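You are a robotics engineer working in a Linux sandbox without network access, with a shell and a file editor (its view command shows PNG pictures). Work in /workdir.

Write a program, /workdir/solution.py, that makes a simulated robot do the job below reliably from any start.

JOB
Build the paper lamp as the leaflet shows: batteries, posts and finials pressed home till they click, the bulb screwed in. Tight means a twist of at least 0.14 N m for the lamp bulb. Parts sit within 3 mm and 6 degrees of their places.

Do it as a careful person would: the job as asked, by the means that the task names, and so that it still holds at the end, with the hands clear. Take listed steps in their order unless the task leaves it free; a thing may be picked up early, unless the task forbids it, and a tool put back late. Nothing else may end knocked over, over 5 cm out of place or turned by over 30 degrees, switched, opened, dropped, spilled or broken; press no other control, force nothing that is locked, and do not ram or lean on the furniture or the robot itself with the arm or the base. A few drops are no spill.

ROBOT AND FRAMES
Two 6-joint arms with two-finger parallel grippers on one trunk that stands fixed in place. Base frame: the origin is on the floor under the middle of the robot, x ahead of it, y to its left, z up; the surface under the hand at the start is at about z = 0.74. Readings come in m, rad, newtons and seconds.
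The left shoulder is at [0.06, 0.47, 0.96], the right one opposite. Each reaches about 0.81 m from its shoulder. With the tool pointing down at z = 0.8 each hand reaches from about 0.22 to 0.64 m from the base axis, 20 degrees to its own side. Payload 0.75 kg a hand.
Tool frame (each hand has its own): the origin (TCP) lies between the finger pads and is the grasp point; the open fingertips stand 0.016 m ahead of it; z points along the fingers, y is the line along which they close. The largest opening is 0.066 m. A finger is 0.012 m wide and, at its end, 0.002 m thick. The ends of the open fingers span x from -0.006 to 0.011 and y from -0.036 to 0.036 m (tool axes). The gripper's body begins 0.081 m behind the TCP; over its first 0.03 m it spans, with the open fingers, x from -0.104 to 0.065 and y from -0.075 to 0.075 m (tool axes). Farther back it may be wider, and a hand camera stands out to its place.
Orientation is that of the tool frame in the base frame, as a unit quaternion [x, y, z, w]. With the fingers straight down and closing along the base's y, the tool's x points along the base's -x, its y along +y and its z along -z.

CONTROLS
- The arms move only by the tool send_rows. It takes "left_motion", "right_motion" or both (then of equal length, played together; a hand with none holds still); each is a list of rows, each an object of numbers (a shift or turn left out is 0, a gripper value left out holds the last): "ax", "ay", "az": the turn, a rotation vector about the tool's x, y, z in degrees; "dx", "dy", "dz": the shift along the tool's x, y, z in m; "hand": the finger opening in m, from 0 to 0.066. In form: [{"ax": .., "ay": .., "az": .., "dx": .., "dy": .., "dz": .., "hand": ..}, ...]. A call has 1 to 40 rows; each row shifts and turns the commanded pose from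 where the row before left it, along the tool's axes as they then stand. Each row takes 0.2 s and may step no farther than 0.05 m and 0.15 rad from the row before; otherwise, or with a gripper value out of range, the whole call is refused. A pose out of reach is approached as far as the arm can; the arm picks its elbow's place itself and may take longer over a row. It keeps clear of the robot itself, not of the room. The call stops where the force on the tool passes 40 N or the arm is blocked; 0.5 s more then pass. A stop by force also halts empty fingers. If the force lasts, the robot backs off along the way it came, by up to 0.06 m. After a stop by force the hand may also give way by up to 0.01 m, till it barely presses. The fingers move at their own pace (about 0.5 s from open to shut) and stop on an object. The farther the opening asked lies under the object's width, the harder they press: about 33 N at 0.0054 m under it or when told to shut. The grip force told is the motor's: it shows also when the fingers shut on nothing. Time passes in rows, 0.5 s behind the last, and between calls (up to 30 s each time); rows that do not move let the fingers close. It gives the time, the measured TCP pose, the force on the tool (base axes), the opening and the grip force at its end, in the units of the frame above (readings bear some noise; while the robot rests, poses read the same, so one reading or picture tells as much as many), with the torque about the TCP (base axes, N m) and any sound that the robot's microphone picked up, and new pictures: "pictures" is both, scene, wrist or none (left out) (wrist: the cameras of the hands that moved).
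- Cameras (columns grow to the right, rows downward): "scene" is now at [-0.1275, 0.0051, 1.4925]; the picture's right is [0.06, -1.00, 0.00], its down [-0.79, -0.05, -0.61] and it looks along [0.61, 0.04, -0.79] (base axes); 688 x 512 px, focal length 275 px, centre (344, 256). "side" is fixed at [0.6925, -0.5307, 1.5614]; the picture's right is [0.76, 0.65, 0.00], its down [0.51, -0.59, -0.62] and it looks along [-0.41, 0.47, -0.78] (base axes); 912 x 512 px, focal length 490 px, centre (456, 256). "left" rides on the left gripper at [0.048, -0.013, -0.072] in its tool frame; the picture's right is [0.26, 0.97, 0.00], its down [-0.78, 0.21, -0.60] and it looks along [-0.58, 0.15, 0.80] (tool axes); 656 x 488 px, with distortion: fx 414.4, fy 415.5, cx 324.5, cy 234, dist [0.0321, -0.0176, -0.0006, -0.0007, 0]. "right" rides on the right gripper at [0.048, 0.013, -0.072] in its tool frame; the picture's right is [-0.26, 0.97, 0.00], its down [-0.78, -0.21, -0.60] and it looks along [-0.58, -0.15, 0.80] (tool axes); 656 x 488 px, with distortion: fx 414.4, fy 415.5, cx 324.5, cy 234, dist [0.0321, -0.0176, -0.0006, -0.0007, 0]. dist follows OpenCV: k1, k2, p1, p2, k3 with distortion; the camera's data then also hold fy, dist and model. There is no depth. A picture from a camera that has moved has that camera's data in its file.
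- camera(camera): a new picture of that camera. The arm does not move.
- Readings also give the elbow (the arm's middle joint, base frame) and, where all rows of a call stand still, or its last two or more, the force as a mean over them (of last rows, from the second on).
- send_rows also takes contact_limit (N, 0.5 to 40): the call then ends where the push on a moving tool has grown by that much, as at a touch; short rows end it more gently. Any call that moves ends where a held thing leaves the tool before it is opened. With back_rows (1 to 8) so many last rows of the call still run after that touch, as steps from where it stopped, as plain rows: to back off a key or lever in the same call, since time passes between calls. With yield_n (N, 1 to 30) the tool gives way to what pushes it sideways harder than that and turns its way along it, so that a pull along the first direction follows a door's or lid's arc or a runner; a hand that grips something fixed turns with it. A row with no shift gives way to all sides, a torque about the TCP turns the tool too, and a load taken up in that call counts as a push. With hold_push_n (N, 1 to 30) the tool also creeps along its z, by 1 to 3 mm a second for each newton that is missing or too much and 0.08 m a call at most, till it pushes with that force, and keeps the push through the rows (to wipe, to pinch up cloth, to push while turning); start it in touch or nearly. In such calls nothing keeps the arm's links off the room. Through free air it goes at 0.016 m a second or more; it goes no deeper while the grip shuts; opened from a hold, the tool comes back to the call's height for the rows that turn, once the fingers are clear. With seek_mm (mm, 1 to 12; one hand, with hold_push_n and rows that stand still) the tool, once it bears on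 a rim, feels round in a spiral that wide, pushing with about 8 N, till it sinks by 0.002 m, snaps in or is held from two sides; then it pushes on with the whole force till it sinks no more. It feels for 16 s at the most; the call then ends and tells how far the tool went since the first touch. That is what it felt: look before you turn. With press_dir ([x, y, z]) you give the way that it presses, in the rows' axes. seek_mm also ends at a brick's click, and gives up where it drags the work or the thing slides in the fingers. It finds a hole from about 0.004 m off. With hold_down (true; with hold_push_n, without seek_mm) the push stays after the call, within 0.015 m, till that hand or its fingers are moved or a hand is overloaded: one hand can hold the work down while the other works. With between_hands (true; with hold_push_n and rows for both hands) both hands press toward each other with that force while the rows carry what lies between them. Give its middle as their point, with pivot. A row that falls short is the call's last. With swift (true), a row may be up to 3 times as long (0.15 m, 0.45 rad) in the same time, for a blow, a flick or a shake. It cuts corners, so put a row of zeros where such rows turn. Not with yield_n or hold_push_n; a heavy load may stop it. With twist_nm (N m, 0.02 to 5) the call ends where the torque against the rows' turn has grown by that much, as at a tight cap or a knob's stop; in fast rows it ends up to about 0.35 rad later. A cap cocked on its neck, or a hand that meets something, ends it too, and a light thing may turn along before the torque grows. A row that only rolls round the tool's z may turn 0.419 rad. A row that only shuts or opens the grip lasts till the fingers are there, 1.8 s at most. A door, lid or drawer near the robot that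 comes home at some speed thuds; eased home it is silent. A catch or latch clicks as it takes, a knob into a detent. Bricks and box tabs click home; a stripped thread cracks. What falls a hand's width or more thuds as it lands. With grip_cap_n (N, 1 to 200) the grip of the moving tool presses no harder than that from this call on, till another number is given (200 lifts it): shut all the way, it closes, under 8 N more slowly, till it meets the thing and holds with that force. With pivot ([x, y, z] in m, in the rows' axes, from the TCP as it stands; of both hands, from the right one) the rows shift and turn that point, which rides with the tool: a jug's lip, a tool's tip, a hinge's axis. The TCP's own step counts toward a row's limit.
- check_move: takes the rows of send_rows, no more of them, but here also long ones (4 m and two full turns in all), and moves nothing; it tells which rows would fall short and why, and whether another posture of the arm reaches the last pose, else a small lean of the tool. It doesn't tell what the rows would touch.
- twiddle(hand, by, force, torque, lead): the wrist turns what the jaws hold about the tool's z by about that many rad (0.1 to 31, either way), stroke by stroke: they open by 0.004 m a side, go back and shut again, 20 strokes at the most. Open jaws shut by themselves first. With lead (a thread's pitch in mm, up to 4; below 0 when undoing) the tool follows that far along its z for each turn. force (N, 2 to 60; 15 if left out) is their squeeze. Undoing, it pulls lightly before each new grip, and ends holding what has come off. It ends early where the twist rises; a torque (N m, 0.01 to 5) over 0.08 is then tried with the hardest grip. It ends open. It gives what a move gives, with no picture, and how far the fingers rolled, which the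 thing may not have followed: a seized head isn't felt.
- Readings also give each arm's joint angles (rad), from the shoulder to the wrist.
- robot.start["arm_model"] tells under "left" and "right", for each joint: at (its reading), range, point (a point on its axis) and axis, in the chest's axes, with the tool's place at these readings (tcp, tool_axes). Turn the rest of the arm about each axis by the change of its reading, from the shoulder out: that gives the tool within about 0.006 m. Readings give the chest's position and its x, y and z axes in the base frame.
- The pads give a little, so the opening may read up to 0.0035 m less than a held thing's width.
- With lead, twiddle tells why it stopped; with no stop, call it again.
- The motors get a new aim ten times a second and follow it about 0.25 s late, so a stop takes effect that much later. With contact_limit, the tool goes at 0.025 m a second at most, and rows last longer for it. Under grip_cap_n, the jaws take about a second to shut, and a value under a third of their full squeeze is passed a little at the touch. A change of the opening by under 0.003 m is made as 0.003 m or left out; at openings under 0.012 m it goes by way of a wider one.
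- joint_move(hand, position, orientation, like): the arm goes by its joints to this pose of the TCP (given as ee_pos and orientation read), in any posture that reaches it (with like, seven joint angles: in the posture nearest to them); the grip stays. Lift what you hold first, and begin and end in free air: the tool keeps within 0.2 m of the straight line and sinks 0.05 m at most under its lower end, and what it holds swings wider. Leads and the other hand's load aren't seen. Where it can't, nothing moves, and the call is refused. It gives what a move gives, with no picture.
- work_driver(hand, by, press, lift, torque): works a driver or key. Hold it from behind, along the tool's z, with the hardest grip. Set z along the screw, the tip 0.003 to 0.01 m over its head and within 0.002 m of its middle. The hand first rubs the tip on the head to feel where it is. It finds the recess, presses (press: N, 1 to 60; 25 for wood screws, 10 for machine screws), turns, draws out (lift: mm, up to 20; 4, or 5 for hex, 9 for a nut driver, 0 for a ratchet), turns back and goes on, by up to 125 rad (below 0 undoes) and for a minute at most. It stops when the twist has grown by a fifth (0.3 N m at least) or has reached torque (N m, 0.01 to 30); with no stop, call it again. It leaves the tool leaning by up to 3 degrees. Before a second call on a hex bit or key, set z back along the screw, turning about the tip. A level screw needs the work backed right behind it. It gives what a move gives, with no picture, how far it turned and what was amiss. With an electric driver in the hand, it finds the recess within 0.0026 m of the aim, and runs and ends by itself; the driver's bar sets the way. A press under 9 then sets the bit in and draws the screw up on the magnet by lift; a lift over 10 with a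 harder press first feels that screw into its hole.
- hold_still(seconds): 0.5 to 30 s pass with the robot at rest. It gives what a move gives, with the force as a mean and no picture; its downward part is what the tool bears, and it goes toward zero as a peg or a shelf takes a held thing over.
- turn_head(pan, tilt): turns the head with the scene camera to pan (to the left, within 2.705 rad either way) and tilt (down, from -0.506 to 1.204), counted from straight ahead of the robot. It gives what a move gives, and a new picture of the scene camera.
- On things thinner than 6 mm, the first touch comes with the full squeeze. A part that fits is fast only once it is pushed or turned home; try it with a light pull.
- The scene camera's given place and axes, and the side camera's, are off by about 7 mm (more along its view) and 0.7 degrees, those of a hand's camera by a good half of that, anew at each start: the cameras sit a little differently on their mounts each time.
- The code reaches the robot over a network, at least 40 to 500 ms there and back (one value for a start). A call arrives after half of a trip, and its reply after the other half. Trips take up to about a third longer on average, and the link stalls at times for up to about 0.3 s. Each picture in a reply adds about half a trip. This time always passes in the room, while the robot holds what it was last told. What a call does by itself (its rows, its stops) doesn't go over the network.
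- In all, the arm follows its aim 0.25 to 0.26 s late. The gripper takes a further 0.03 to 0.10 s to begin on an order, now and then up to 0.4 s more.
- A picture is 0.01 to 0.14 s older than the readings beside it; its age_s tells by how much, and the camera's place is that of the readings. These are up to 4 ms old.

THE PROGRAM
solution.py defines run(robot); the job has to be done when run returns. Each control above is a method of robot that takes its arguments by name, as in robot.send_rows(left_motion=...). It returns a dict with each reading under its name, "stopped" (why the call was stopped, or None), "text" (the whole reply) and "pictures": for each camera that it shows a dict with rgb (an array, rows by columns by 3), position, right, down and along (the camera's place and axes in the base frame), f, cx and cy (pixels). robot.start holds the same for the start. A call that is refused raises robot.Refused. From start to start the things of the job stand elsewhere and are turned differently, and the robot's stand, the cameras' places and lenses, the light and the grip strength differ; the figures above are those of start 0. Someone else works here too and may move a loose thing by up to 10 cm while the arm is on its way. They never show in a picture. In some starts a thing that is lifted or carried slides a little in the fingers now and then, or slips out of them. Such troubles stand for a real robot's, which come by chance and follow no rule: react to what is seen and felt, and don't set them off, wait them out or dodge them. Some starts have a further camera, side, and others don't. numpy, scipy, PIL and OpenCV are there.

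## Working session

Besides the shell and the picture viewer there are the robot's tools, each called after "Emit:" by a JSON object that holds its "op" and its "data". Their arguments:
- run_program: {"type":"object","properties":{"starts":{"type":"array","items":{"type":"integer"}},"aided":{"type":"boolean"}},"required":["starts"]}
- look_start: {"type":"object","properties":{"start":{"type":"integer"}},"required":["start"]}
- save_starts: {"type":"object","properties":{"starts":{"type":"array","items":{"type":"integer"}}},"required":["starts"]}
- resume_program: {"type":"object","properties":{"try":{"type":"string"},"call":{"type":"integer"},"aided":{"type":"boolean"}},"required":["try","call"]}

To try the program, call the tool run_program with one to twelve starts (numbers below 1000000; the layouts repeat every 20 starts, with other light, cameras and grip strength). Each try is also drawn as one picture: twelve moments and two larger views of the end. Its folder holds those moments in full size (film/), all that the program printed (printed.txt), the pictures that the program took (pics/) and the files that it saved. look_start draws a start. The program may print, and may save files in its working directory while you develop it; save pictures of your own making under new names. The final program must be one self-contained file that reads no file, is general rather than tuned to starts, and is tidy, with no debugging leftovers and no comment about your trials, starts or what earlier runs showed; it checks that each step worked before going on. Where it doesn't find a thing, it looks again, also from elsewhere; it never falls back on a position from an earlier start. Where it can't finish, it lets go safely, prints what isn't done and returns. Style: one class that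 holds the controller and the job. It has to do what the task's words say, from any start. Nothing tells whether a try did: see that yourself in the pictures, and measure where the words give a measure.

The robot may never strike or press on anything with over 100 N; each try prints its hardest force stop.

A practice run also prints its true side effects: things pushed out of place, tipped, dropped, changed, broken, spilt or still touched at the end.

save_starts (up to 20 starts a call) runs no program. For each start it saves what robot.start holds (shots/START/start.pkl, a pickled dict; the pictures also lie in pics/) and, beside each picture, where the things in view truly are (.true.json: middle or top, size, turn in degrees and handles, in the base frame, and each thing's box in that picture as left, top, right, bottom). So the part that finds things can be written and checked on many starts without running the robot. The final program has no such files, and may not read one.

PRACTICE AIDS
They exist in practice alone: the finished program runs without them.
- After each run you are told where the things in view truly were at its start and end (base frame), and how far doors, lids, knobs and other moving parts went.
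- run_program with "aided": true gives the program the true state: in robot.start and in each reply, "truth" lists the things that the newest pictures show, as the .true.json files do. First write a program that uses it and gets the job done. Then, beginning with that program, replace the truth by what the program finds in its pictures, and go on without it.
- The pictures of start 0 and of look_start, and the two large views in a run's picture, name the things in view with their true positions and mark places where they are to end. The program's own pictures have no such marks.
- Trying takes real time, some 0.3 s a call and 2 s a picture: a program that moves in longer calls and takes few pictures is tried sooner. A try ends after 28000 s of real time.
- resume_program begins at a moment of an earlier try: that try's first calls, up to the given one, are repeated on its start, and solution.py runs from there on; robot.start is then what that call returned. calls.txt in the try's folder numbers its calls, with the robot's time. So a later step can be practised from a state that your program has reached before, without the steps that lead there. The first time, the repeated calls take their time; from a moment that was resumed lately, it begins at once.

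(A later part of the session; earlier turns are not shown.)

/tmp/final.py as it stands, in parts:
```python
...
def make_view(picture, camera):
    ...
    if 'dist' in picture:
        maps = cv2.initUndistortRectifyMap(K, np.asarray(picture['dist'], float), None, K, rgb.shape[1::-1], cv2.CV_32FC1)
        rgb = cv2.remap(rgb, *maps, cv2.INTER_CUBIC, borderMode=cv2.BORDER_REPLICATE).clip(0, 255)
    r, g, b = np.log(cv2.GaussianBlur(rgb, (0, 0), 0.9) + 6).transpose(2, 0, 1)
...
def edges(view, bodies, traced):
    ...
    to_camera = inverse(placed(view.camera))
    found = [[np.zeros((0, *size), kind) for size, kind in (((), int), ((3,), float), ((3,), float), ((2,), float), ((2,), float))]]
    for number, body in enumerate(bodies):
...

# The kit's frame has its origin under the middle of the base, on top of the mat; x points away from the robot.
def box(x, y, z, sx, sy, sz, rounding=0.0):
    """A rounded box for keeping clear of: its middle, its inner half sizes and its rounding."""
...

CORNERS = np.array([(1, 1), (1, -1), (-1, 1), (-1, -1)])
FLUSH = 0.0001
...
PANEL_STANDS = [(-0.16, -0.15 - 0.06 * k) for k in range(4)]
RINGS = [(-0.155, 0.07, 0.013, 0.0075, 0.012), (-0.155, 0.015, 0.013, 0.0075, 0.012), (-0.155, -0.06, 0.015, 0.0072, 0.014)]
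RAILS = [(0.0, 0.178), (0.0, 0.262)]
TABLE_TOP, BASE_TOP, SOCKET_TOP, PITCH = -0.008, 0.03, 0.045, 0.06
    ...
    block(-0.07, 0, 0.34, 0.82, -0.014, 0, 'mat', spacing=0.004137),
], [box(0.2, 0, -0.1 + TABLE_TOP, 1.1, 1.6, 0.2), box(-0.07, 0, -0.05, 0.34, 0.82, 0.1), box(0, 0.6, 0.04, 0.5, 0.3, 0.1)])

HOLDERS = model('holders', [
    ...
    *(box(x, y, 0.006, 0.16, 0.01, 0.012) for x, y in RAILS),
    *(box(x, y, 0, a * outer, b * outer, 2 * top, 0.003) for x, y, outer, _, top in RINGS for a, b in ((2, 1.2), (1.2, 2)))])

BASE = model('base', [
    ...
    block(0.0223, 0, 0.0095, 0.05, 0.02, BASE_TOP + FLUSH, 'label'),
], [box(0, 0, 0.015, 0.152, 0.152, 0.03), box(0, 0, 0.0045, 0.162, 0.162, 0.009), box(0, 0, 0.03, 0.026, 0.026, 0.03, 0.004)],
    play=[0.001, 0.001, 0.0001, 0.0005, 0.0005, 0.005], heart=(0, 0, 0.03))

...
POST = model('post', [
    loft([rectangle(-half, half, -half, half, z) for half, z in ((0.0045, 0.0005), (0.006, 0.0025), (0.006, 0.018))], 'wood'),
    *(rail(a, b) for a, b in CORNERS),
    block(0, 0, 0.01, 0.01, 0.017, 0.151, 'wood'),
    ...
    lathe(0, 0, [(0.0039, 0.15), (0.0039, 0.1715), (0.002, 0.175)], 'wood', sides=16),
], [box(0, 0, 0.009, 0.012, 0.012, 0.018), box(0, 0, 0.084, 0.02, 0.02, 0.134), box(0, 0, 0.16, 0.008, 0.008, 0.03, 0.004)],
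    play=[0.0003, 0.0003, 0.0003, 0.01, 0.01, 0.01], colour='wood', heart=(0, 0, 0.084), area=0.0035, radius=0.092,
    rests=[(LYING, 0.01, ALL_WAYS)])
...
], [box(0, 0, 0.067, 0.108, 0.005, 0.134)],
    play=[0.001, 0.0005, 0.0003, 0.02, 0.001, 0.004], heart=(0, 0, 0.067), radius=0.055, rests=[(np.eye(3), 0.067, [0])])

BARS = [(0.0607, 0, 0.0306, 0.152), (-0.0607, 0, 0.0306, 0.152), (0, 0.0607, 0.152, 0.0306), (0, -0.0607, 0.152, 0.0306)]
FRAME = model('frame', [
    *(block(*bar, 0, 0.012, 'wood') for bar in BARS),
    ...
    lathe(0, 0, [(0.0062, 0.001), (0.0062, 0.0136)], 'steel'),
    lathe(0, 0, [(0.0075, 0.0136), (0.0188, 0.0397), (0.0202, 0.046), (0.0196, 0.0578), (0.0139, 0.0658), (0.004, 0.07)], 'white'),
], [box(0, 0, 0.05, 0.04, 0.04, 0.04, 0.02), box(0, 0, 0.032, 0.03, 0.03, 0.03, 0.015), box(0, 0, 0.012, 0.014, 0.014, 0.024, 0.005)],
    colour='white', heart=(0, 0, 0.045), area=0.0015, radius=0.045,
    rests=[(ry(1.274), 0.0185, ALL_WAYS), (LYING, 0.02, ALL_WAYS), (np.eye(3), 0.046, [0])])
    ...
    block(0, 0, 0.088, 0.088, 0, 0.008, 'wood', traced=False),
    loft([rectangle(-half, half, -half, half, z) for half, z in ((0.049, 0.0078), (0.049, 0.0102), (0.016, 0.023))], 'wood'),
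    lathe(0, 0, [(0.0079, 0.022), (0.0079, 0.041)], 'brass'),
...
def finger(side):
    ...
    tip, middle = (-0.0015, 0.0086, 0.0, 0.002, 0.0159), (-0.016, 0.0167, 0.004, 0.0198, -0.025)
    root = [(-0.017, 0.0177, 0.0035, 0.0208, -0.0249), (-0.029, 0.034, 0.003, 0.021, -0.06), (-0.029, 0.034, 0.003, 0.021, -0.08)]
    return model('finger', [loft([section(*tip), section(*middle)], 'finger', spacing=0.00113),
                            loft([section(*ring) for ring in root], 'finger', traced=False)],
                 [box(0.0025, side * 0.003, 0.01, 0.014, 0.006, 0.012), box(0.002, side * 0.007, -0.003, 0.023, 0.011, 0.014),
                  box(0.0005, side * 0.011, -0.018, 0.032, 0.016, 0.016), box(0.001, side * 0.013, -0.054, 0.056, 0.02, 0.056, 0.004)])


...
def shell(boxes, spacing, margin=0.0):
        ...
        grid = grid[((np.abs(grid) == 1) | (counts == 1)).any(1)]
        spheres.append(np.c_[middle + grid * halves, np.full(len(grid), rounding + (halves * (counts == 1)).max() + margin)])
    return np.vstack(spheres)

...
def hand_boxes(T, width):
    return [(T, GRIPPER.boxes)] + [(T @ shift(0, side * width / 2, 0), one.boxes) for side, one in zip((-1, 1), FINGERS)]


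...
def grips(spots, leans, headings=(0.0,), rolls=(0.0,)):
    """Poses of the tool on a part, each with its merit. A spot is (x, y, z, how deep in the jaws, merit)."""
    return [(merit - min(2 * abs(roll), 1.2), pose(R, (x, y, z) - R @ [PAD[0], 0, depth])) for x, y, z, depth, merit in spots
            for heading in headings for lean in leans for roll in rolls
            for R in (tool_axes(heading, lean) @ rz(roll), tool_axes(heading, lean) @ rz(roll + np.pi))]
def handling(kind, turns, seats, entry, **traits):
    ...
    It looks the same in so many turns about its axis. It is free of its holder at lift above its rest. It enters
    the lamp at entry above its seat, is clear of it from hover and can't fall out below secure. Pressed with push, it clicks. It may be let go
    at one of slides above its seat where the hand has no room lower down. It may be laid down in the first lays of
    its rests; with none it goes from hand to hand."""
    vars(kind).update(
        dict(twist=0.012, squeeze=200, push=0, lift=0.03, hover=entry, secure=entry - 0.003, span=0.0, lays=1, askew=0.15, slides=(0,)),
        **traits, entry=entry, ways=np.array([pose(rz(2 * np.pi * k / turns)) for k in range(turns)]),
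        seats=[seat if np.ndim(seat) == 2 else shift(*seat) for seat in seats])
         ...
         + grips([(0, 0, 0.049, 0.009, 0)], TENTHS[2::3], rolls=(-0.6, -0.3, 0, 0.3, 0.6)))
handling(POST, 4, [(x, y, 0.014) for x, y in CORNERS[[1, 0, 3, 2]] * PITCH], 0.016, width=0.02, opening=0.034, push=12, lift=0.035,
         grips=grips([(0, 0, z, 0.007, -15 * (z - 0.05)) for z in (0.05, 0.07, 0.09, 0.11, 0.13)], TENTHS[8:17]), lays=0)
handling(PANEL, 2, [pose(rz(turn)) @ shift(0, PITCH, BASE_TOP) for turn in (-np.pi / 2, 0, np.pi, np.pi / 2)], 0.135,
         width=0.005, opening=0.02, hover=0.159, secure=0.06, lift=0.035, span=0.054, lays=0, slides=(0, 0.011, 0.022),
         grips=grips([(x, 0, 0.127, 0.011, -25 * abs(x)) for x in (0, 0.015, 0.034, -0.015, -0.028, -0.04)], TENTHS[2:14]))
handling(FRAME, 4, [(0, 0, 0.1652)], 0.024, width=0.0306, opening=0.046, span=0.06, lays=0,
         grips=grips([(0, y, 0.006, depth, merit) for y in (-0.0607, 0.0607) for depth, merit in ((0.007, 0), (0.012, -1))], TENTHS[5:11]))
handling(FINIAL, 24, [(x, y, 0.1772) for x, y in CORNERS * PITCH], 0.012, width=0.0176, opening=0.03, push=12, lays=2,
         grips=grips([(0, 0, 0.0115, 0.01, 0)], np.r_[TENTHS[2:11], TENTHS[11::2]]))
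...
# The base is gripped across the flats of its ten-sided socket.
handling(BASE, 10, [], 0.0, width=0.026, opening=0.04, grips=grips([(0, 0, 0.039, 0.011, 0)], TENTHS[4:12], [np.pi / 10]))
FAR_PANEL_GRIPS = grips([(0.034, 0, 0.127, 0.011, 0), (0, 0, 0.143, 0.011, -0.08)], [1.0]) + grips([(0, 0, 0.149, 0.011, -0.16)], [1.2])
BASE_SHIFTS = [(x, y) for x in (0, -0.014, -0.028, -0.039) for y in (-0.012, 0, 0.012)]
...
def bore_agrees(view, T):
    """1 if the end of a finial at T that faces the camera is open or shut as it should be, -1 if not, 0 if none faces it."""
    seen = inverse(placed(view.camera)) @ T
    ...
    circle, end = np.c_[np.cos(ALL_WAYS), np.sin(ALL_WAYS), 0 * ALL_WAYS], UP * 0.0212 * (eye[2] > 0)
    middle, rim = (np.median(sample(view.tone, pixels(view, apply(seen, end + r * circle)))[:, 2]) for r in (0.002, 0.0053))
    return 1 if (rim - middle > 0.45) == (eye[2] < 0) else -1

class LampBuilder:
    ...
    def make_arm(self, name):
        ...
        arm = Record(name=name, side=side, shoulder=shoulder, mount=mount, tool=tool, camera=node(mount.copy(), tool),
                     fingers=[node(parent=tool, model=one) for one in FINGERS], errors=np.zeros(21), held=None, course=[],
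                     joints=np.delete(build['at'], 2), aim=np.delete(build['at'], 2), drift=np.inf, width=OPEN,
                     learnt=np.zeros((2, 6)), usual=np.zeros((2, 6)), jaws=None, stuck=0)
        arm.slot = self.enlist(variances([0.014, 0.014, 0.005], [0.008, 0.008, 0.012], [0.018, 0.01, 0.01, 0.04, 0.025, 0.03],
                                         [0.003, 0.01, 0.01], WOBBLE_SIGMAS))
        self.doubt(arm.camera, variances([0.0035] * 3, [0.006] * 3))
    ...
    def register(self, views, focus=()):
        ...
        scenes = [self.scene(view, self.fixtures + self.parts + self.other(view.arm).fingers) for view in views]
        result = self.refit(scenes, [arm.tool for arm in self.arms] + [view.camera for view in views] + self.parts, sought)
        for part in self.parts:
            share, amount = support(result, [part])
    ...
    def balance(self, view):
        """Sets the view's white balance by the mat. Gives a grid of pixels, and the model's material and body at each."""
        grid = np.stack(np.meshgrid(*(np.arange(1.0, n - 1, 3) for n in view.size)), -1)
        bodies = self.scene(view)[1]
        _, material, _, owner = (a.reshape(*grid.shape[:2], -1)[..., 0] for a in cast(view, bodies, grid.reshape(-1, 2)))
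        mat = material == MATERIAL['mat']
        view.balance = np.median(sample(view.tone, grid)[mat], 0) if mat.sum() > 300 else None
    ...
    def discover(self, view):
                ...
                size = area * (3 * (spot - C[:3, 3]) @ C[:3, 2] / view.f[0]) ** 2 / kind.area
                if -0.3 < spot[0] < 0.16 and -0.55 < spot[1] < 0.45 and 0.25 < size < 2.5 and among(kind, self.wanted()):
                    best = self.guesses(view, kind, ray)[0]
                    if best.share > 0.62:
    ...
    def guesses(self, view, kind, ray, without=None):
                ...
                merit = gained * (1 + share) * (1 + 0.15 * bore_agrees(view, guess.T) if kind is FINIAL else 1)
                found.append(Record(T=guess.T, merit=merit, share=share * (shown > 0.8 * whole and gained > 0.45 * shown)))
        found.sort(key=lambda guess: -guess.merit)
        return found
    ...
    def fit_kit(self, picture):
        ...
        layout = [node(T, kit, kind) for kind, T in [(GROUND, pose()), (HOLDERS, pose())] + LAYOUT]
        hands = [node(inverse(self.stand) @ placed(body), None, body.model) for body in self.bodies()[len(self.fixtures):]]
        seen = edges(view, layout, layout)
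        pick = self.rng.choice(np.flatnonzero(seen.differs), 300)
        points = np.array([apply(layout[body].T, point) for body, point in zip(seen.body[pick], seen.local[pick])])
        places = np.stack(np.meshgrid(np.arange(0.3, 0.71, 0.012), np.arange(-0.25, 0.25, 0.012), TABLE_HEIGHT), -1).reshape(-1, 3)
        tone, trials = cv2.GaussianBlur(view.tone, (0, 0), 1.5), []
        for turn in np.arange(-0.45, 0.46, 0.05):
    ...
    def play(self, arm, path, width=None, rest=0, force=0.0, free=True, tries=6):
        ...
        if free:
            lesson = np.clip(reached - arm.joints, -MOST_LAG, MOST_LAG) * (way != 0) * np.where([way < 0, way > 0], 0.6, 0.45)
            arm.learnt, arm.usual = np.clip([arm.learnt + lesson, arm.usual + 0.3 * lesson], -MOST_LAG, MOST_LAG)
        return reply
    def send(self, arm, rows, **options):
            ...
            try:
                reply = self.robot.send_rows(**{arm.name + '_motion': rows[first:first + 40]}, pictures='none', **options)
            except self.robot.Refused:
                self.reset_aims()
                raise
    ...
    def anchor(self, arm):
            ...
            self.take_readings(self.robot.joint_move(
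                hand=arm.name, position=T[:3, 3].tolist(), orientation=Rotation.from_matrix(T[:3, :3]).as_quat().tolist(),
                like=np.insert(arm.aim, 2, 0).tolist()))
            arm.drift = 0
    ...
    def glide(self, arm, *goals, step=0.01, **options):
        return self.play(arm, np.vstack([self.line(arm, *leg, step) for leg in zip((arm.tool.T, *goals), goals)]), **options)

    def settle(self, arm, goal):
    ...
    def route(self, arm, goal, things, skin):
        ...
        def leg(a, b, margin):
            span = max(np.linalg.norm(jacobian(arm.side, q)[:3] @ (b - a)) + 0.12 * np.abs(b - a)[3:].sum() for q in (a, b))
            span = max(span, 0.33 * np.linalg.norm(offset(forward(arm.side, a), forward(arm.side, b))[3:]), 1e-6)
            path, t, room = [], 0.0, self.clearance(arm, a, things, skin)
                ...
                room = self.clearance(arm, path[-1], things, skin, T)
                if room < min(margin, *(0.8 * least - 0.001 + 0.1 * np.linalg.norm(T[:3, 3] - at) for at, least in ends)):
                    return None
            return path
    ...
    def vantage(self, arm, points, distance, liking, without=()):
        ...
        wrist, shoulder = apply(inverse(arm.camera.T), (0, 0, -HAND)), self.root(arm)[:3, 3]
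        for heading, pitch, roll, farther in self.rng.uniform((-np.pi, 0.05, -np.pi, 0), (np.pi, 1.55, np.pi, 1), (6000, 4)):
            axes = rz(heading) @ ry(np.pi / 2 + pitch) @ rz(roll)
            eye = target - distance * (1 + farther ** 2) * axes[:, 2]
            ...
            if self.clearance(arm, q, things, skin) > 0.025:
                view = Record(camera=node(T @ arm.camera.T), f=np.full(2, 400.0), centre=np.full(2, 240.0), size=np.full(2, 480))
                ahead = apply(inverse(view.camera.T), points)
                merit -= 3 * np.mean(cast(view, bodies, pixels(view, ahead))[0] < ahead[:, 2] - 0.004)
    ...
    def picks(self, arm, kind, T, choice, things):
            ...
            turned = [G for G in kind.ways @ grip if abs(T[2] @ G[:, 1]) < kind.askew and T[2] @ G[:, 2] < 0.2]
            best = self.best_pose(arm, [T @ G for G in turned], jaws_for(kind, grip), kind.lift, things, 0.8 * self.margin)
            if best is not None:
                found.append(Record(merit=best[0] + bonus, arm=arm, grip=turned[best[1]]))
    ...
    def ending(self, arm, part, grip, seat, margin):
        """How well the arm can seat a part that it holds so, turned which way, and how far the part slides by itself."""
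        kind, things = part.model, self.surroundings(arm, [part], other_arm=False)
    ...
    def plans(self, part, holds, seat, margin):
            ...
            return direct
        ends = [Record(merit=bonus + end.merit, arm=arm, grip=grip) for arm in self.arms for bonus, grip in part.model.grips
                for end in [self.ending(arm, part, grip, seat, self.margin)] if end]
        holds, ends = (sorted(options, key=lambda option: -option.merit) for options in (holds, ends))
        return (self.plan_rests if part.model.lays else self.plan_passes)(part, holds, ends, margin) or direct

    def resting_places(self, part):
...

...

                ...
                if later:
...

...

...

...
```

```bash
cd /workdir && ./build.sh full && tools/dryall.sh "3 8" && cp /tmp/dry/start3/dev.txt /tmp/d3.txt && cp /tmp/dry/start8/dev.txt /tmp/d8.txt; rm -rf src_v7; cp -r src src_v7
cat > /tmp/e.py <<'E'
exec(open('/workdir/tools/ed.py').read())
def W(f,*pairs):
    for a,b in pairs: sub(f+'.py',a,b)
W('vision',
("""        maps = cv2.initUndistortRectifyMap(K, np.asarray(picture['dist'], float), None, K, rgb.shape[1::-1], cv2.CV_32FC1)
""","""        distortion = np.asarray(picture['dist'], float)
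        maps = cv2.initUndistortRectifyMap(K, distortion, None, K, rgb.shape[1::-1], cv2.CV_32FC1)
"""),
("    found = [[np.zeros((0, *size), kind) for size, kind in (((), int), ((3,), float), ((3,), float), ((2,), float), ((2,), float))]]",
 "    found = [[np.zeros(0, int), *(np.zeros((0, size)) for size in (3, 3, 2, 2))]]"))
W('model',
("""# The kit's frame has its origin under the middle of the base, on top of the mat; x points away from the robot.
def box""","""# ---------------------------------------------------------------- the kit and the grippers

def box"""),
("CORNERS = np.array","# The kit's frame has its origin under the middle of the base, on top of the mat; x points away from the robot.\nCORNERS = np.array"),
("0.0075, 0.012), (-0.155, -0.06, 0.015, 0.0072, 0.014)]","0.0075, 0.012),\n         (-0.155, -0.06, 0.015, 0.0072, 0.014)]"),
("box(-0.07, 0, -0.05, 0.34, 0.82, 0.1), box(0, 0.6","box(-0.07, 0, -0.05, 0.34, 0.82, 0.1),\n    box(0, 0.6"),
("2 * top, 0.003) for x, y, outer, _, top in RINGS for a","2 * top, 0.003)\n      for x, y, outer, _, top in RINGS for a"),
("0.162, 0.162, 0.009), box(0, 0, 0.03, 0.026","0.162, 0.162, 0.009),\n    box(0, 0, 0.03, 0.026"),
("half, z) for half, z in ((0.0045, 0.0005)","half, z)\n          for half, z in ((0.0045, 0.0005)"),
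("0.02, 0.02, 0.134), box(0, 0, 0.16,","0.02, 0.02, 0.134),\n    box(0, 0, 0.16,"),
("radius=0.055, rests=","radius=0.055,\n    rests="),
("(-0.0607, 0, 0.0306, 0.152), (0, 0.0607","(-0.0607, 0, 0.0306, 0.152),\n        (0, 0.0607"),
("(0.0202, 0.046), (0.0196","(0.0202, 0.046),\n                 (0.0196"),
("0.03, 0.03, 0.03, 0.015), box(0, 0, 0.012","0.03, 0.03, 0.03, 0.015),\n    box(0, 0, 0.012"),
("half, z) for half, z in ((0.049, 0.0078)","half, z)\n          for half, z in ((0.049, 0.0078)"),
("(-0.029, 0.034, 0.003, 0.021, -0.06), (","(-0.029, 0.034, 0.003, 0.021, -0.06),\n            ("),
("0.006, 0.012), box(0.002, side","0.006, 0.012),\n                  box(0.002, side"),
("0.016, 0.016), box(0.001, side","0.016, 0.016),\n                  box(0.001, side"),
("""        spheres.append(np.c_[middle + grid * halves, np.full(len(grid), rounding + (halves * (counts == 1)).max() + margin)])
""","""        radius = rounding + (halves * (counts == 1)).max() + margin
        spheres.append(np.c_[middle + grid * halves, np.full(len(grid), radius)])
"""),
("""    return [(T, GRIPPER.boxes)] + [(T @ shift(0, side * width / 2, 0), one.boxes) for side, one in zip((-1, 1), FINGERS)]
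""","""    fingers = [(T @ shift(0, side * width / 2, 0), one.boxes) for side, one in zip((-1, 1), FINGERS)]
    return [(T, GRIPPER.boxes)] + fingers
"""))
W('ways',
(""" for x, y, z, depth, merit in spots
            for heading""","""
            for x, y, z, depth, merit in spots for heading"""),
("""    the lamp at entry above its seat, is clear of it from hover and can't fall out below secure. Pressed with push, it clicks. It may be let go
    at one of slides above its seat where the hand has no room lower down. It may be laid down in the first lays of
    its rests; with none it goes from hand to hand.""","""    the lamp at entry above its seat, is clear of it from hover and can't fall out below secure. Pressed with push,
    it clicks. It may be let go at one of slides above its seat where the hand has no room lower down. It may be
    laid down in the first lays of its rests; with none it goes from hand to hand."""),
("span=0.0, lays=1, askew","span=0.0, lays=1,\n             askew"),
("""0.016, width=0.02, opening=0.034, push=12, lift=0.035,
""","""0.016,
         width=0.02, opening=0.034, push=12, lift=0.035, lays=0,
"""),
("TENTHS[8:17]), lays=0)","TENTHS[8:17]))"),
("-0.028, -0.04)], TENTHS[2:14]))","-0.028, -0.04)],\n                     TENTHS[2:14]))"),
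("for y in (-0.0607, 0.0607) for depth, merit","for y in (-0.0607, 0.0607)\n                      for depth, merit"),
("opening=0.04, grips=","opening=0.04,\n         grips="),
("FAR_PANEL_GRIPS = grips([(0.034, 0, 0.127, 0.011, 0), (0, 0, 0.143, 0.011, -0.08)], [1.0]) + grips([(0, 0, 0.149, 0.011, -0.16)], [1.2])",
 "FAR_PANEL_GRIPS = (grips([(0.034, 0, 0.127, 0.011, 0), (0, 0, 0.143, 0.011, -0.08)], [1.0])\n                   + grips([(0, 0, 0.149, 0.011, -0.16)], [1.2]))"))
W('core',
("""1 if the end of a finial at T that faces the camera is open or shut as it should be, -1 if not, 0 if none faces it.""",
 """1 if the end that a finial at T shows is open or shut as it should be, -1 if not, 0 if it shows neither end."""),
("[:, 2]) for r in (0.002, 0.0053))","[:, 2])\n                   for r in (0.002, 0.0053))"),
("""errors=np.zeros(21), held=None, course=[],
                     joints=np.delete(build['at'], 2), aim=np.delete(build['at'], 2), drift=np.inf, width=OPEN,
                     learnt=np.zeros((2, 6)), usual=np.zeros((2, 6)), jaws=None, stuck=0)""","""errors=np.zeros(21),
                     joints=np.delete(build['at'], 2), aim=np.delete(build['at'], 2), drift=np.inf, width=OPEN,
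                     learnt=np.zeros((2, 6)), usual=np.zeros((2, 6)), held=None, course=[], jaws=None, stuck=0)"""),
("""[0.008, 0.008, 0.012], [0.018, 0.01, 0.01, 0.04, 0.025, 0.03],
                                         [0.003""","""[0.008, 0.008, 0.012],
                                         [0.018, 0.01, 0.01, 0.04, 0.025, 0.03], [0.003"""),
("""        result = self.refit(scenes, [arm.tool for arm in self.arms] + [view.camera for view in views] + self.parts, sought)
""","""        free = [arm.tool for arm in self.arms] + [view.camera for view in views] + self.parts
        result = self.refit(scenes, free, sought)
"""),
("Sets the view's white balance by the mat. Gives a grid of pixels, and the model's material and body at each.","Sets the view's white balance by the mat. Gives a grid of pixels, with the model's material and body."),
("""        bodies = self.scene(view)[1]
        _, material, _, owner = (a.reshape(*grid.shape[:2], -1)[..., 0] for a in cast(view, bodies, grid.reshape(-1, 2)))
""","""        shown = cast(view, self.scene(view)[1], grid.reshape(-1, 2))
        _, material, _, owner = (a.reshape(*grid.shape[:2], -1)[..., 0] for a in shown)
"""),
("""                if -0.3 < spot[0] < 0.16 and -0.55 < spot[1] < 0.45 and 0.25 < size < 2.5 and among(kind, self.wanted()):
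""","""                on_bench = -0.3 < spot[0] < 0.16 and -0.55 < spot[1] < 0.45
                if on_bench and 0.25 < size < 2.5 and among(kind, self.wanted()):
"""),
("""                found.append(Record(T=guess.T, merit=merit, share=share * (shown > 0.8 * whole and gained > 0.45 * shown)))
""","""                plain = shown > 0.8 * whole and gained > 0.45 * shown
                found.append(Record(T=guess.T, merit=merit, share=share * plain))
"""),
("None, body.model) for body in self.bodies()[len","None, body.model)\n                 for body in self.bodies()[len"),
("""        places = np.stack(np.meshgrid(np.arange(0.3, 0.71, 0.012), np.arange(-0.25, 0.25, 0.012), TABLE_HEIGHT), -1).reshape(-1, 3)
""","""        grid = np.meshgrid(np.arange(0.3, 0.71, 0.012), np.arange(-0.25, 0.25, 0.012), TABLE_HEIGHT)
        places = np.stack(grid, -1).reshape(-1, 3)
"""),
("""            lesson = np.clip(reached - arm.joints, -MOST_LAG, MOST_LAG) * (way != 0) * np.where([way < 0, way > 0], 0.6, 0.45)
""","""            miss = np.clip(reached - arm.joints, -MOST_LAG, MOST_LAG) * (way != 0)
            lesson = miss * np.where([way < 0, way > 0], 0.6, 0.45)
"""),
("""            try:
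                reply = self.robot.send_rows(**{arm.name + '_motion': rows[first:first + 40]}, pictures='none', **options)
""","""            motion = {arm.name + '_motion': rows[first:first + 40]}
            try:
                reply = self.robot.send_rows(**motion, pictures='none', **options)
"""),
("""position=T[:3, 3].tolist(), orientation=Rotation.from_matrix(T[:3, :3]).as_quat().tolist(),
                like=np.insert(arm.aim, 2, 0).tolist()))""","""position=T[:3, 3].tolist(), like=np.insert(arm.aim, 2, 0).tolist(),
                orientation=Rotation.from_matrix(T[:3, :3]).as_quat().tolist()))"""),
("""        return self.play(arm, np.vstack([self.line(arm, *leg, step) for leg in zip((arm.tool.T, *goals), goals)]), **options)
""","""        legs = [self.line(arm, *leg, step) for leg in zip((arm.tool.T, *goals), goals)]
        return self.play(arm, np.vstack(legs), **options)
"""),
("[3:].sum() for q in (a, b))","[3:].sum()\n                       for q in (a, b))"),
("""                if room < min(margin, *(0.8 * least - 0.001 + 0.1 * np.linalg.norm(T[:3, 3] - at) for at, least in ends)):
""","""                near_ends = (0.8 * least - 0.001 + 0.1 * np.linalg.norm(T[:3, 3] - at) for at, least in ends)
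                if room < min(margin, *near_ends):
"""),
("""        for heading, pitch, roll, farther in self.rng.uniform((-np.pi, 0.05, -np.pi, 0), (np.pi, 1.55, np.pi, 1), (6000, 4)):
""","""        chances = self.rng.uniform((-np.pi, 0.05, -np.pi, 0), (np.pi, 1.55, np.pi, 1), (6000, 4))
        for heading, pitch, roll, farther in chances:
"""),
("f=np.full(2, 400.0), centre=","f=np.full(2, 400.0),\n                              centre="))
W('job',
("""            best = self.best_pose(arm, [T @ G for G in turned], jaws_for(kind, grip), kind.lift, things, 0.8 * self.margin)
""","""            poses = [T @ G for G in turned]
            best = self.best_pose(arm, poses, jaws_for(kind, grip), kind.lift, things, 0.8 * self.margin)
"""),
("How well the arm can seat a part that it holds so, turned which way, and how far the part slides by itself.","How well the arm can seat a part that it holds so, turned which way, and how far it slides by itself."),
("""grip=grip) for arm in self.arms for bonus, grip in part.model.grips
""","""grip=grip)
                for arm in self.arms for bonus, grip in part.model.grips
"""),
("""        return (self.plan_rests if part.model.lays else self.plan_passes)(part, holds, ends, margin) or direct
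""","""        if part.model.lays:
            return self.plan_rests(part, holds, ends) or direct
        return self.plan_passes(part, holds, ends, margin) or direct
"""),
("def plan_rests(self, part, holds, ends, margin)","def plan_rests(self, part, holds, ends)"),
("""            yield pose(rz(self.rng.uniform(0, 2 * np.pi)) @ R, (*self.rng.choice(spots), height)) @ shift(*-np.array(kind.heart))
""","""            heart = pose(rz(self.rng.uniform(0, 2 * np.pi)) @ R, (*self.rng.choice(spots), height))
            yield heart @ shift(*-np.array(kind.heart))
"""),
("""        squared = pose(rz(np.arctan2(hold.grip[0, 1], hold.grip[1, 1]))) @ hold.grip if len(kind.ways) > 4 else hold.grip
        return [(put.merit, T @ put.grip @ inverse(hold.grip)) for put in self.picks(hold.arm, kind, T, [(0, squared)], things)]
""","""        turn = np.arctan2(hold.grip[0, 1], hold.grip[1, 1]) if len(kind.ways) > 4 else 0
        puts = self.picks(hold.arm, kind, T, [(0, pose(rz(turn)) @ hold.grip)], things)
        return [(put.merit, T @ put.grip @ inverse(hold.grip)) for put in puts]
"""),
("for end in ends[:10] for pick","for end in ends[:10]\n                         for pick"),
("if end.arm is not hold.arm for grip in","if end.arm is not hold.arm\n                 for grip in"),
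("""        return max(merit + min(slack(self.joints_for(arm, shift(0, 0, height) @ T @ PANEL.seats[0] @ way @ grip)) for height in (0, PANEL.hover))
""","""        return max(merit + min(slack(self.joints_for(arm, shift(0, 0, height) @ T @ PANEL.seats[0] @ way @ grip))
                               for height in (0, PANEL.hover))
"""),
("""        spots = [place[:2] for place in near] * 3 + [(x, y) for y in (0, -0.2, -0.38, 0.2, 0.36) for x in (-0.16, 0.02)] * 2
        for x, y in spots:
""","""        everywhere = [(x, y) for y in (0, -0.2, -0.38, 0.2, 0.36) for x in (-0.16, 0.02)]
        for x, y in [place[:2] for place in near] * 3 + everywhere * 2:
"""),
("Seeks a part that has gone astray: where it last rested or in its seat if it was over these, else anywhere.","Seeks a stray part: where it last rested or in its seat if it was over these, else anywhere."),
("""        doubt, nearly = variances(0.008, 0.008, 1e-4, 1e-4, 1e-4, 0.08), variances(0.002, 0.002, 2e-4, 0.001, 0.001, 0.02)
""","""        doubt = variances(0.008, 0.008, 1e-4, 1e-4, 1e-4, 0.08)
        nearly = variances(0.002, 0.002, 2e-4, 0.001, 0.001, 0.02)
"""),
("""        self.relax(arm)
        for distance in (0.15 + kind.span, 0.26 + kind.span):
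            with suppress(RuntimeError):
                self.travel(other, self.vantage(other, marks, distance,
                                                lambda along: 1.5 * abs(along @ across) - 2 * abs(along[2] + 0.45), [arm.held]), OPEN)
""","""
        def liking(along):
            return 1.5 * abs(along @ across) - 2 * abs(along[2] + 0.45)

        self.relax(arm)
        for distance in (0.15 + kind.span, 0.26 + kind.span):
            with suppress(RuntimeError):
                self.travel(other, self.vantage(other, marks, distance, liking, [arm.held]), OPEN)
"""),
("""        marks = apply(self.base.T @ goal, [(x, 0, kind.entry + z) for x in (-kind.span, kind.span) for z in (0.002, 0.015)])
        share, amount = support(self.observe(arm, marks), [self.base])
""","""        marks = [(x, 0, kind.entry + z) for x in (-kind.span, kind.span) for z in (0.002, 0.015)]
        share, amount = support(self.observe(arm, apply(self.base.T @ goal, marks)), [self.base])
"""),
("How far the part is beside and above its seat, and its highest corner; its tilt; and whether it is safely in.","How far the part is beside and above its seat, and its highest corner; its tilt; and if it is safely in."),
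("""        return Record(beside=beside, above=above, corner=corner, askew=askew, inside=corner < kind.secure and beside < 0.005 and askew < 0.2)
""","""        inside = corner < kind.secure and beside < 0.005 and askew < 0.2
        return Record(beside=beside, above=above, corner=corner, askew=askew, inside=inside)
"""),
("""            if part.loose and back == BACK and among(kind, (FINIAL, POST, BULB)) and self.reconsider(result.sights[0].view, part):
""","""            mistakable = part.loose and among(kind, (FINIAL, POST, BULB))
            if mistakable and back == BACK and self.reconsider(result.sights[0].view, part):
"""),
("""        height = next((height for height in np.arange(part.model.lift, 0.2, 0.01) if gap(moved(shift(0, 0, height), skin), things) > 0.003
                       or height > part.model.hover + 0.01), part.model.lift)
""","""        height = next(height for height in np.arange(part.model.lift, 0.2, 0.01)
                      if gap(moved(shift(0, 0, height), skin), things) > 0.003 or height > part.model.hover + 0.01)
"""),
("""        self.glide(arm, *(aside @ self.over(arm, goal, height + way) for way in (0.0055, -depth)), step=0.002, rest=1, free=False)
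""","""        stops = [aside @ self.over(arm, goal, height + way) for way in (0.0055, -depth)]
        self.glide(arm, *stops, step=0.002, rest=1, free=False)
"""),
("""        self.travel(arm, self.joints_for(arm, shift(0, 0, kind.hover + 0.022) @ self.base.T @ goal @ inverse(arm.held.T)))
""","""        above = shift(0, 0, kind.hover + 0.022) @ self.base.T @ goal
        self.travel(arm, self.joints_for(arm, above @ inverse(arm.held.T)))
"""),
("""        part.astray = not self.borne_out(self.pin_down(self.arms, part, [(0.85, self.base.T @ goal, seated)], seated), part, 0.25)
""","""        result = self.pin_down(self.arms, part, [(0.85, self.base.T @ goal, seated)], seated)
        part.astray = not self.borne_out(result, part, 0.25)
"""),
("Joint readings that swing the tool from T clockwise round the socket, and a little aside, as far as the arm gets.","Joint readings that swing the tool from T clockwise round the socket, and a little aside, while it can."),
("""Turns the bulb once, bearing down and drawing the base back to its place. Tells the twist at the end, friction and all.\"\"\"
        path = self.swing(arm, arm.tool.T, bulb, BULB.width, 0.04, steps, np.clip(place - self.base.T[:3, 3], -0.002, 0.002) * [1, 1, 0])
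""","""Turns the bulb once, bearing down and drawing the base back to its place.

        Tells the twist at the end, the joints' friction and all.\"\"\"
        aside = np.clip(place - self.base.T[:3, 3], -0.002, 0.002) * [1, 1, 0]
        path = self.swing(arm, arm.tool.T, bulb, BULB.width, 0.04, steps, aside)
"""),
("""        starts = [(sum(min(q[2] / NEARLY_STRAIGHT, 1) for q in self.swing(arm, placed(bulb) @ grip, bulb, BULB.opening, 0.18))
                   - 6 * np.hypot(*grip[:2, 2]), arm, grip)
                  for arm in self.arms for _, first in BULB_TURNING_GRIPS for grip in BULB.ways @ first]
""","""        starts = [(sum(min(q[2] / NEARLY_STRAIGHT, 1) for q in path) - 6 * np.hypot(*grip[:2, 2]), arm, grip)
                  for arm in self.arms for _, first in BULB_TURNING_GRIPS for grip in BULB.ways @ first
                  for path in [self.swing(arm, placed(bulb) @ grip, bulb, BULB.opening, 0.18)]]
"""),
("""        things, skin = self.surroundings(self.left, built + self.fixtures[:1], other_arm=False), shell(BASE.boxes, 0.012)
        goals = [(ease + 0.02, None)]
""","""        things = self.surroundings(self.left, built + self.fixtures[:1], other_arm=False)
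        skin, goals = shell(BASE.boxes, 0.012), [(ease + 0.02, None)]
"""),
("The ways to hold the base on its way. The arm bears it best with the elbow well bent, and not bending further.","The ways to hold the base on its way. The arm bears it best with the elbow well bent and bending no more."),
("""        for arm, grip in [(arm, G) for arm in self.arms if arm.held is None for _, grip in BASE.grips for G in BASE.ways @ grip]:
""","""        empty = [arm for arm in self.arms if arm.held is None]
        for arm, grip in product(empty, [G for _, first in BASE.grips for G in BASE.ways @ first]):
"""),
("""        missing = [f'{len(kind.seats) - self.built(kind)} x {kind.name}' for kind in STEPS if self.built(kind) < len(kind.seats)]
""","""        missing = [f'{count} x {kind.name}' for kind in STEPS for count in [len(kind.seats) - self.built(kind)] if count]
"""))
E
python3 /tmp/e.py && python3 tools/final.py /tmp/final.py && awk 'length>120{print FILENAME":"FNR": "length": "$0}' /tmp/final.py; ./build.sh full && tools/dryall.sh "3 8" && diff <(grep -v cpu /tmp/dry/start3/dev.txt) <(grep -v cpu /tmp/d3.txt) | head -5; diff <(grep -v cpu /tmp/dry/start8/dev.txt) <(grep -v cpu /tmp/d8.txt) | head -5
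```

```text
3: 17 done 19 takes 2 lay 2 pass 0 noobs 1 room |   | [478 1231] pics 308 cpu 95.68
8: 17 done 20 takes 3 lay 1 pass 0 noobs 1 room |   | [473 1183] pics 304 cpu 83.75
attrs never read: set()
undefined: set()
2178 lines; over 120: 1 over 130: 0
/tmp/final.py:2173: 121:         missing = [f'{count} x {kind.name}' for kind in STEPS for count in [len(kind.seats) - self.built(kind)] if count]
3: 17 done 19 takes 2 lay 2 pass 0 noobs 1 room |   | [478 1231] pics 308 cpu 96.18
8: 17 done 20 takes 3 lay 1 pass 0 noobs 1 room |   | [473 1183] pics 304 cpu 83.25
```

```bash
cd /workdir && cat > /tmp/e.py <<'E'
exec(open('/workdir/tools/ed.py').read())
sub('job.py',"""        missing = [f'{count} x {kind.name}' for kind in STEPS for count in [len(kind.seats) - self.built(kind)] if count]
        print('The lamp is built.' if finished else f'Not put in: {", ".join(missing)}.')
""","""        missing = {kind.name: len(kind.seats) - self.built(kind) for kind in STEPS}
        listed = ', '.join(f'{count} x {name}' for name, count in missing.items() if count)
        print('The lamp is built.' if finished else f'Not put in: {listed}.')
""")
E
python3 /tmp/e.py && python3 tools/final.py && rm -rf src_v7 && cp -r src src_v7 && cp solution.py src_v7/final.py && tail -60 solution.py && grep -n "open(\|import \|pickle\|truth" solution.py
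```

```text
attrs never read: set()
undefined: set()
2179 lines; over 120: 0 over 130: 0
    def push_again(self, part, seat):
        """Grips a part that is in its seat but not home and pushes it on; if that is no use, takes it out."""
        hold = max(self.holds_on(part), key=lambda hold: hold.merit, default=None)
        if hold is None:
            raise RuntimeError(f'the {part.model.name} is not home and cannot be gripped')
        goal, part.loose = self.nearest_way(part, seat), False
        self.take(hold.arm, part, hold.grip)
        if part.pushes > 2:
            part.pushes = 0
            return self.lift(hold.arm)
        self.watch(hold.arm, goal)
        self.send_home(hold.arm, goal)

    def built(self, kind):
        return sum(part.model is kind and part.done for part in self.parts)

    def install(self, kind, number):
        self.setbacks = 0
        for _ in range(45):
            self.setbacks += not self.attempt(self.advance, kind, kind.seats[number])
            if self.built(kind) > number:
                return
            if self.setbacks > 12:
                break
        raise RuntimeError(f'{kind.name} {number + 1} could not be put in')

    def put_away(self, arm):
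        """Lays the held part back where it came from, or else on a free spot of the mat."""
        part, hold = arm.held, Record(arm=arm, grip=inverse(arm.held.T))
        things = self.surroundings(arm, other_arm=False)
        for T in [part.origin, *self.resting_places(part)]:
            for _, rest in self.layings(hold, part.model, T, things):
                if self.attempt(self.lay_down, arm, rest) or arm.held is None or self.has_dropped(arm):
                    return

    def assemble(self):
        self.survey()
        self.attempt(self.make_room)
        for kind in STEPS:
            for number in range(len(kind.seats)):
                self.install(kind, number)

    def build(self):
        """Does the job, and leaves the hands empty and clear."""
        finished = self.attempt(self.assemble)
        self.attempt(self.free_hands)
        for arm in self.arms:
            if arm.held is not None:
                self.attempt(self.put_away, arm)
        self.attempt(self.free_hands)
        for arm in self.arms:
            if self.base is not None:
                self.attempt(self.park, arm)
        missing = {kind.name: len(kind.seats) - self.built(kind) for kind in STEPS}
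        listed = ', '.join(f'{count} x {name}' for name, count in missing.items() if count)
        print('The lamp is built.' if finished else f'Not put in: {listed}.')


def run(robot):
    LampBuilder(robot).build()
6:from contextlib import suppress
7:from functools import partial
8:from itertools import product
9:from types import SimpleNamespace as Record
11:import cv2
12:import numpy as np
13:from scipy.spatial.transform import Rotation
```

```bash
cd /workdir && sed -i 's|def run(robot):\\n    LampBuilder|def run(robot):\\n    cv2.setNumThreads(1)\\n    LampBuilder|' tools/final.py && python3 tools/final.py && tail -5 solution.py && cp solution.py src_v7/final.py
```

```text
attrs never read: set()
undefined: set()
2180 lines; over 120: 0 over 130: 0


def run(robot):
    cv2.setNumThreads(1)
    LampBuilder(robot).build()
```

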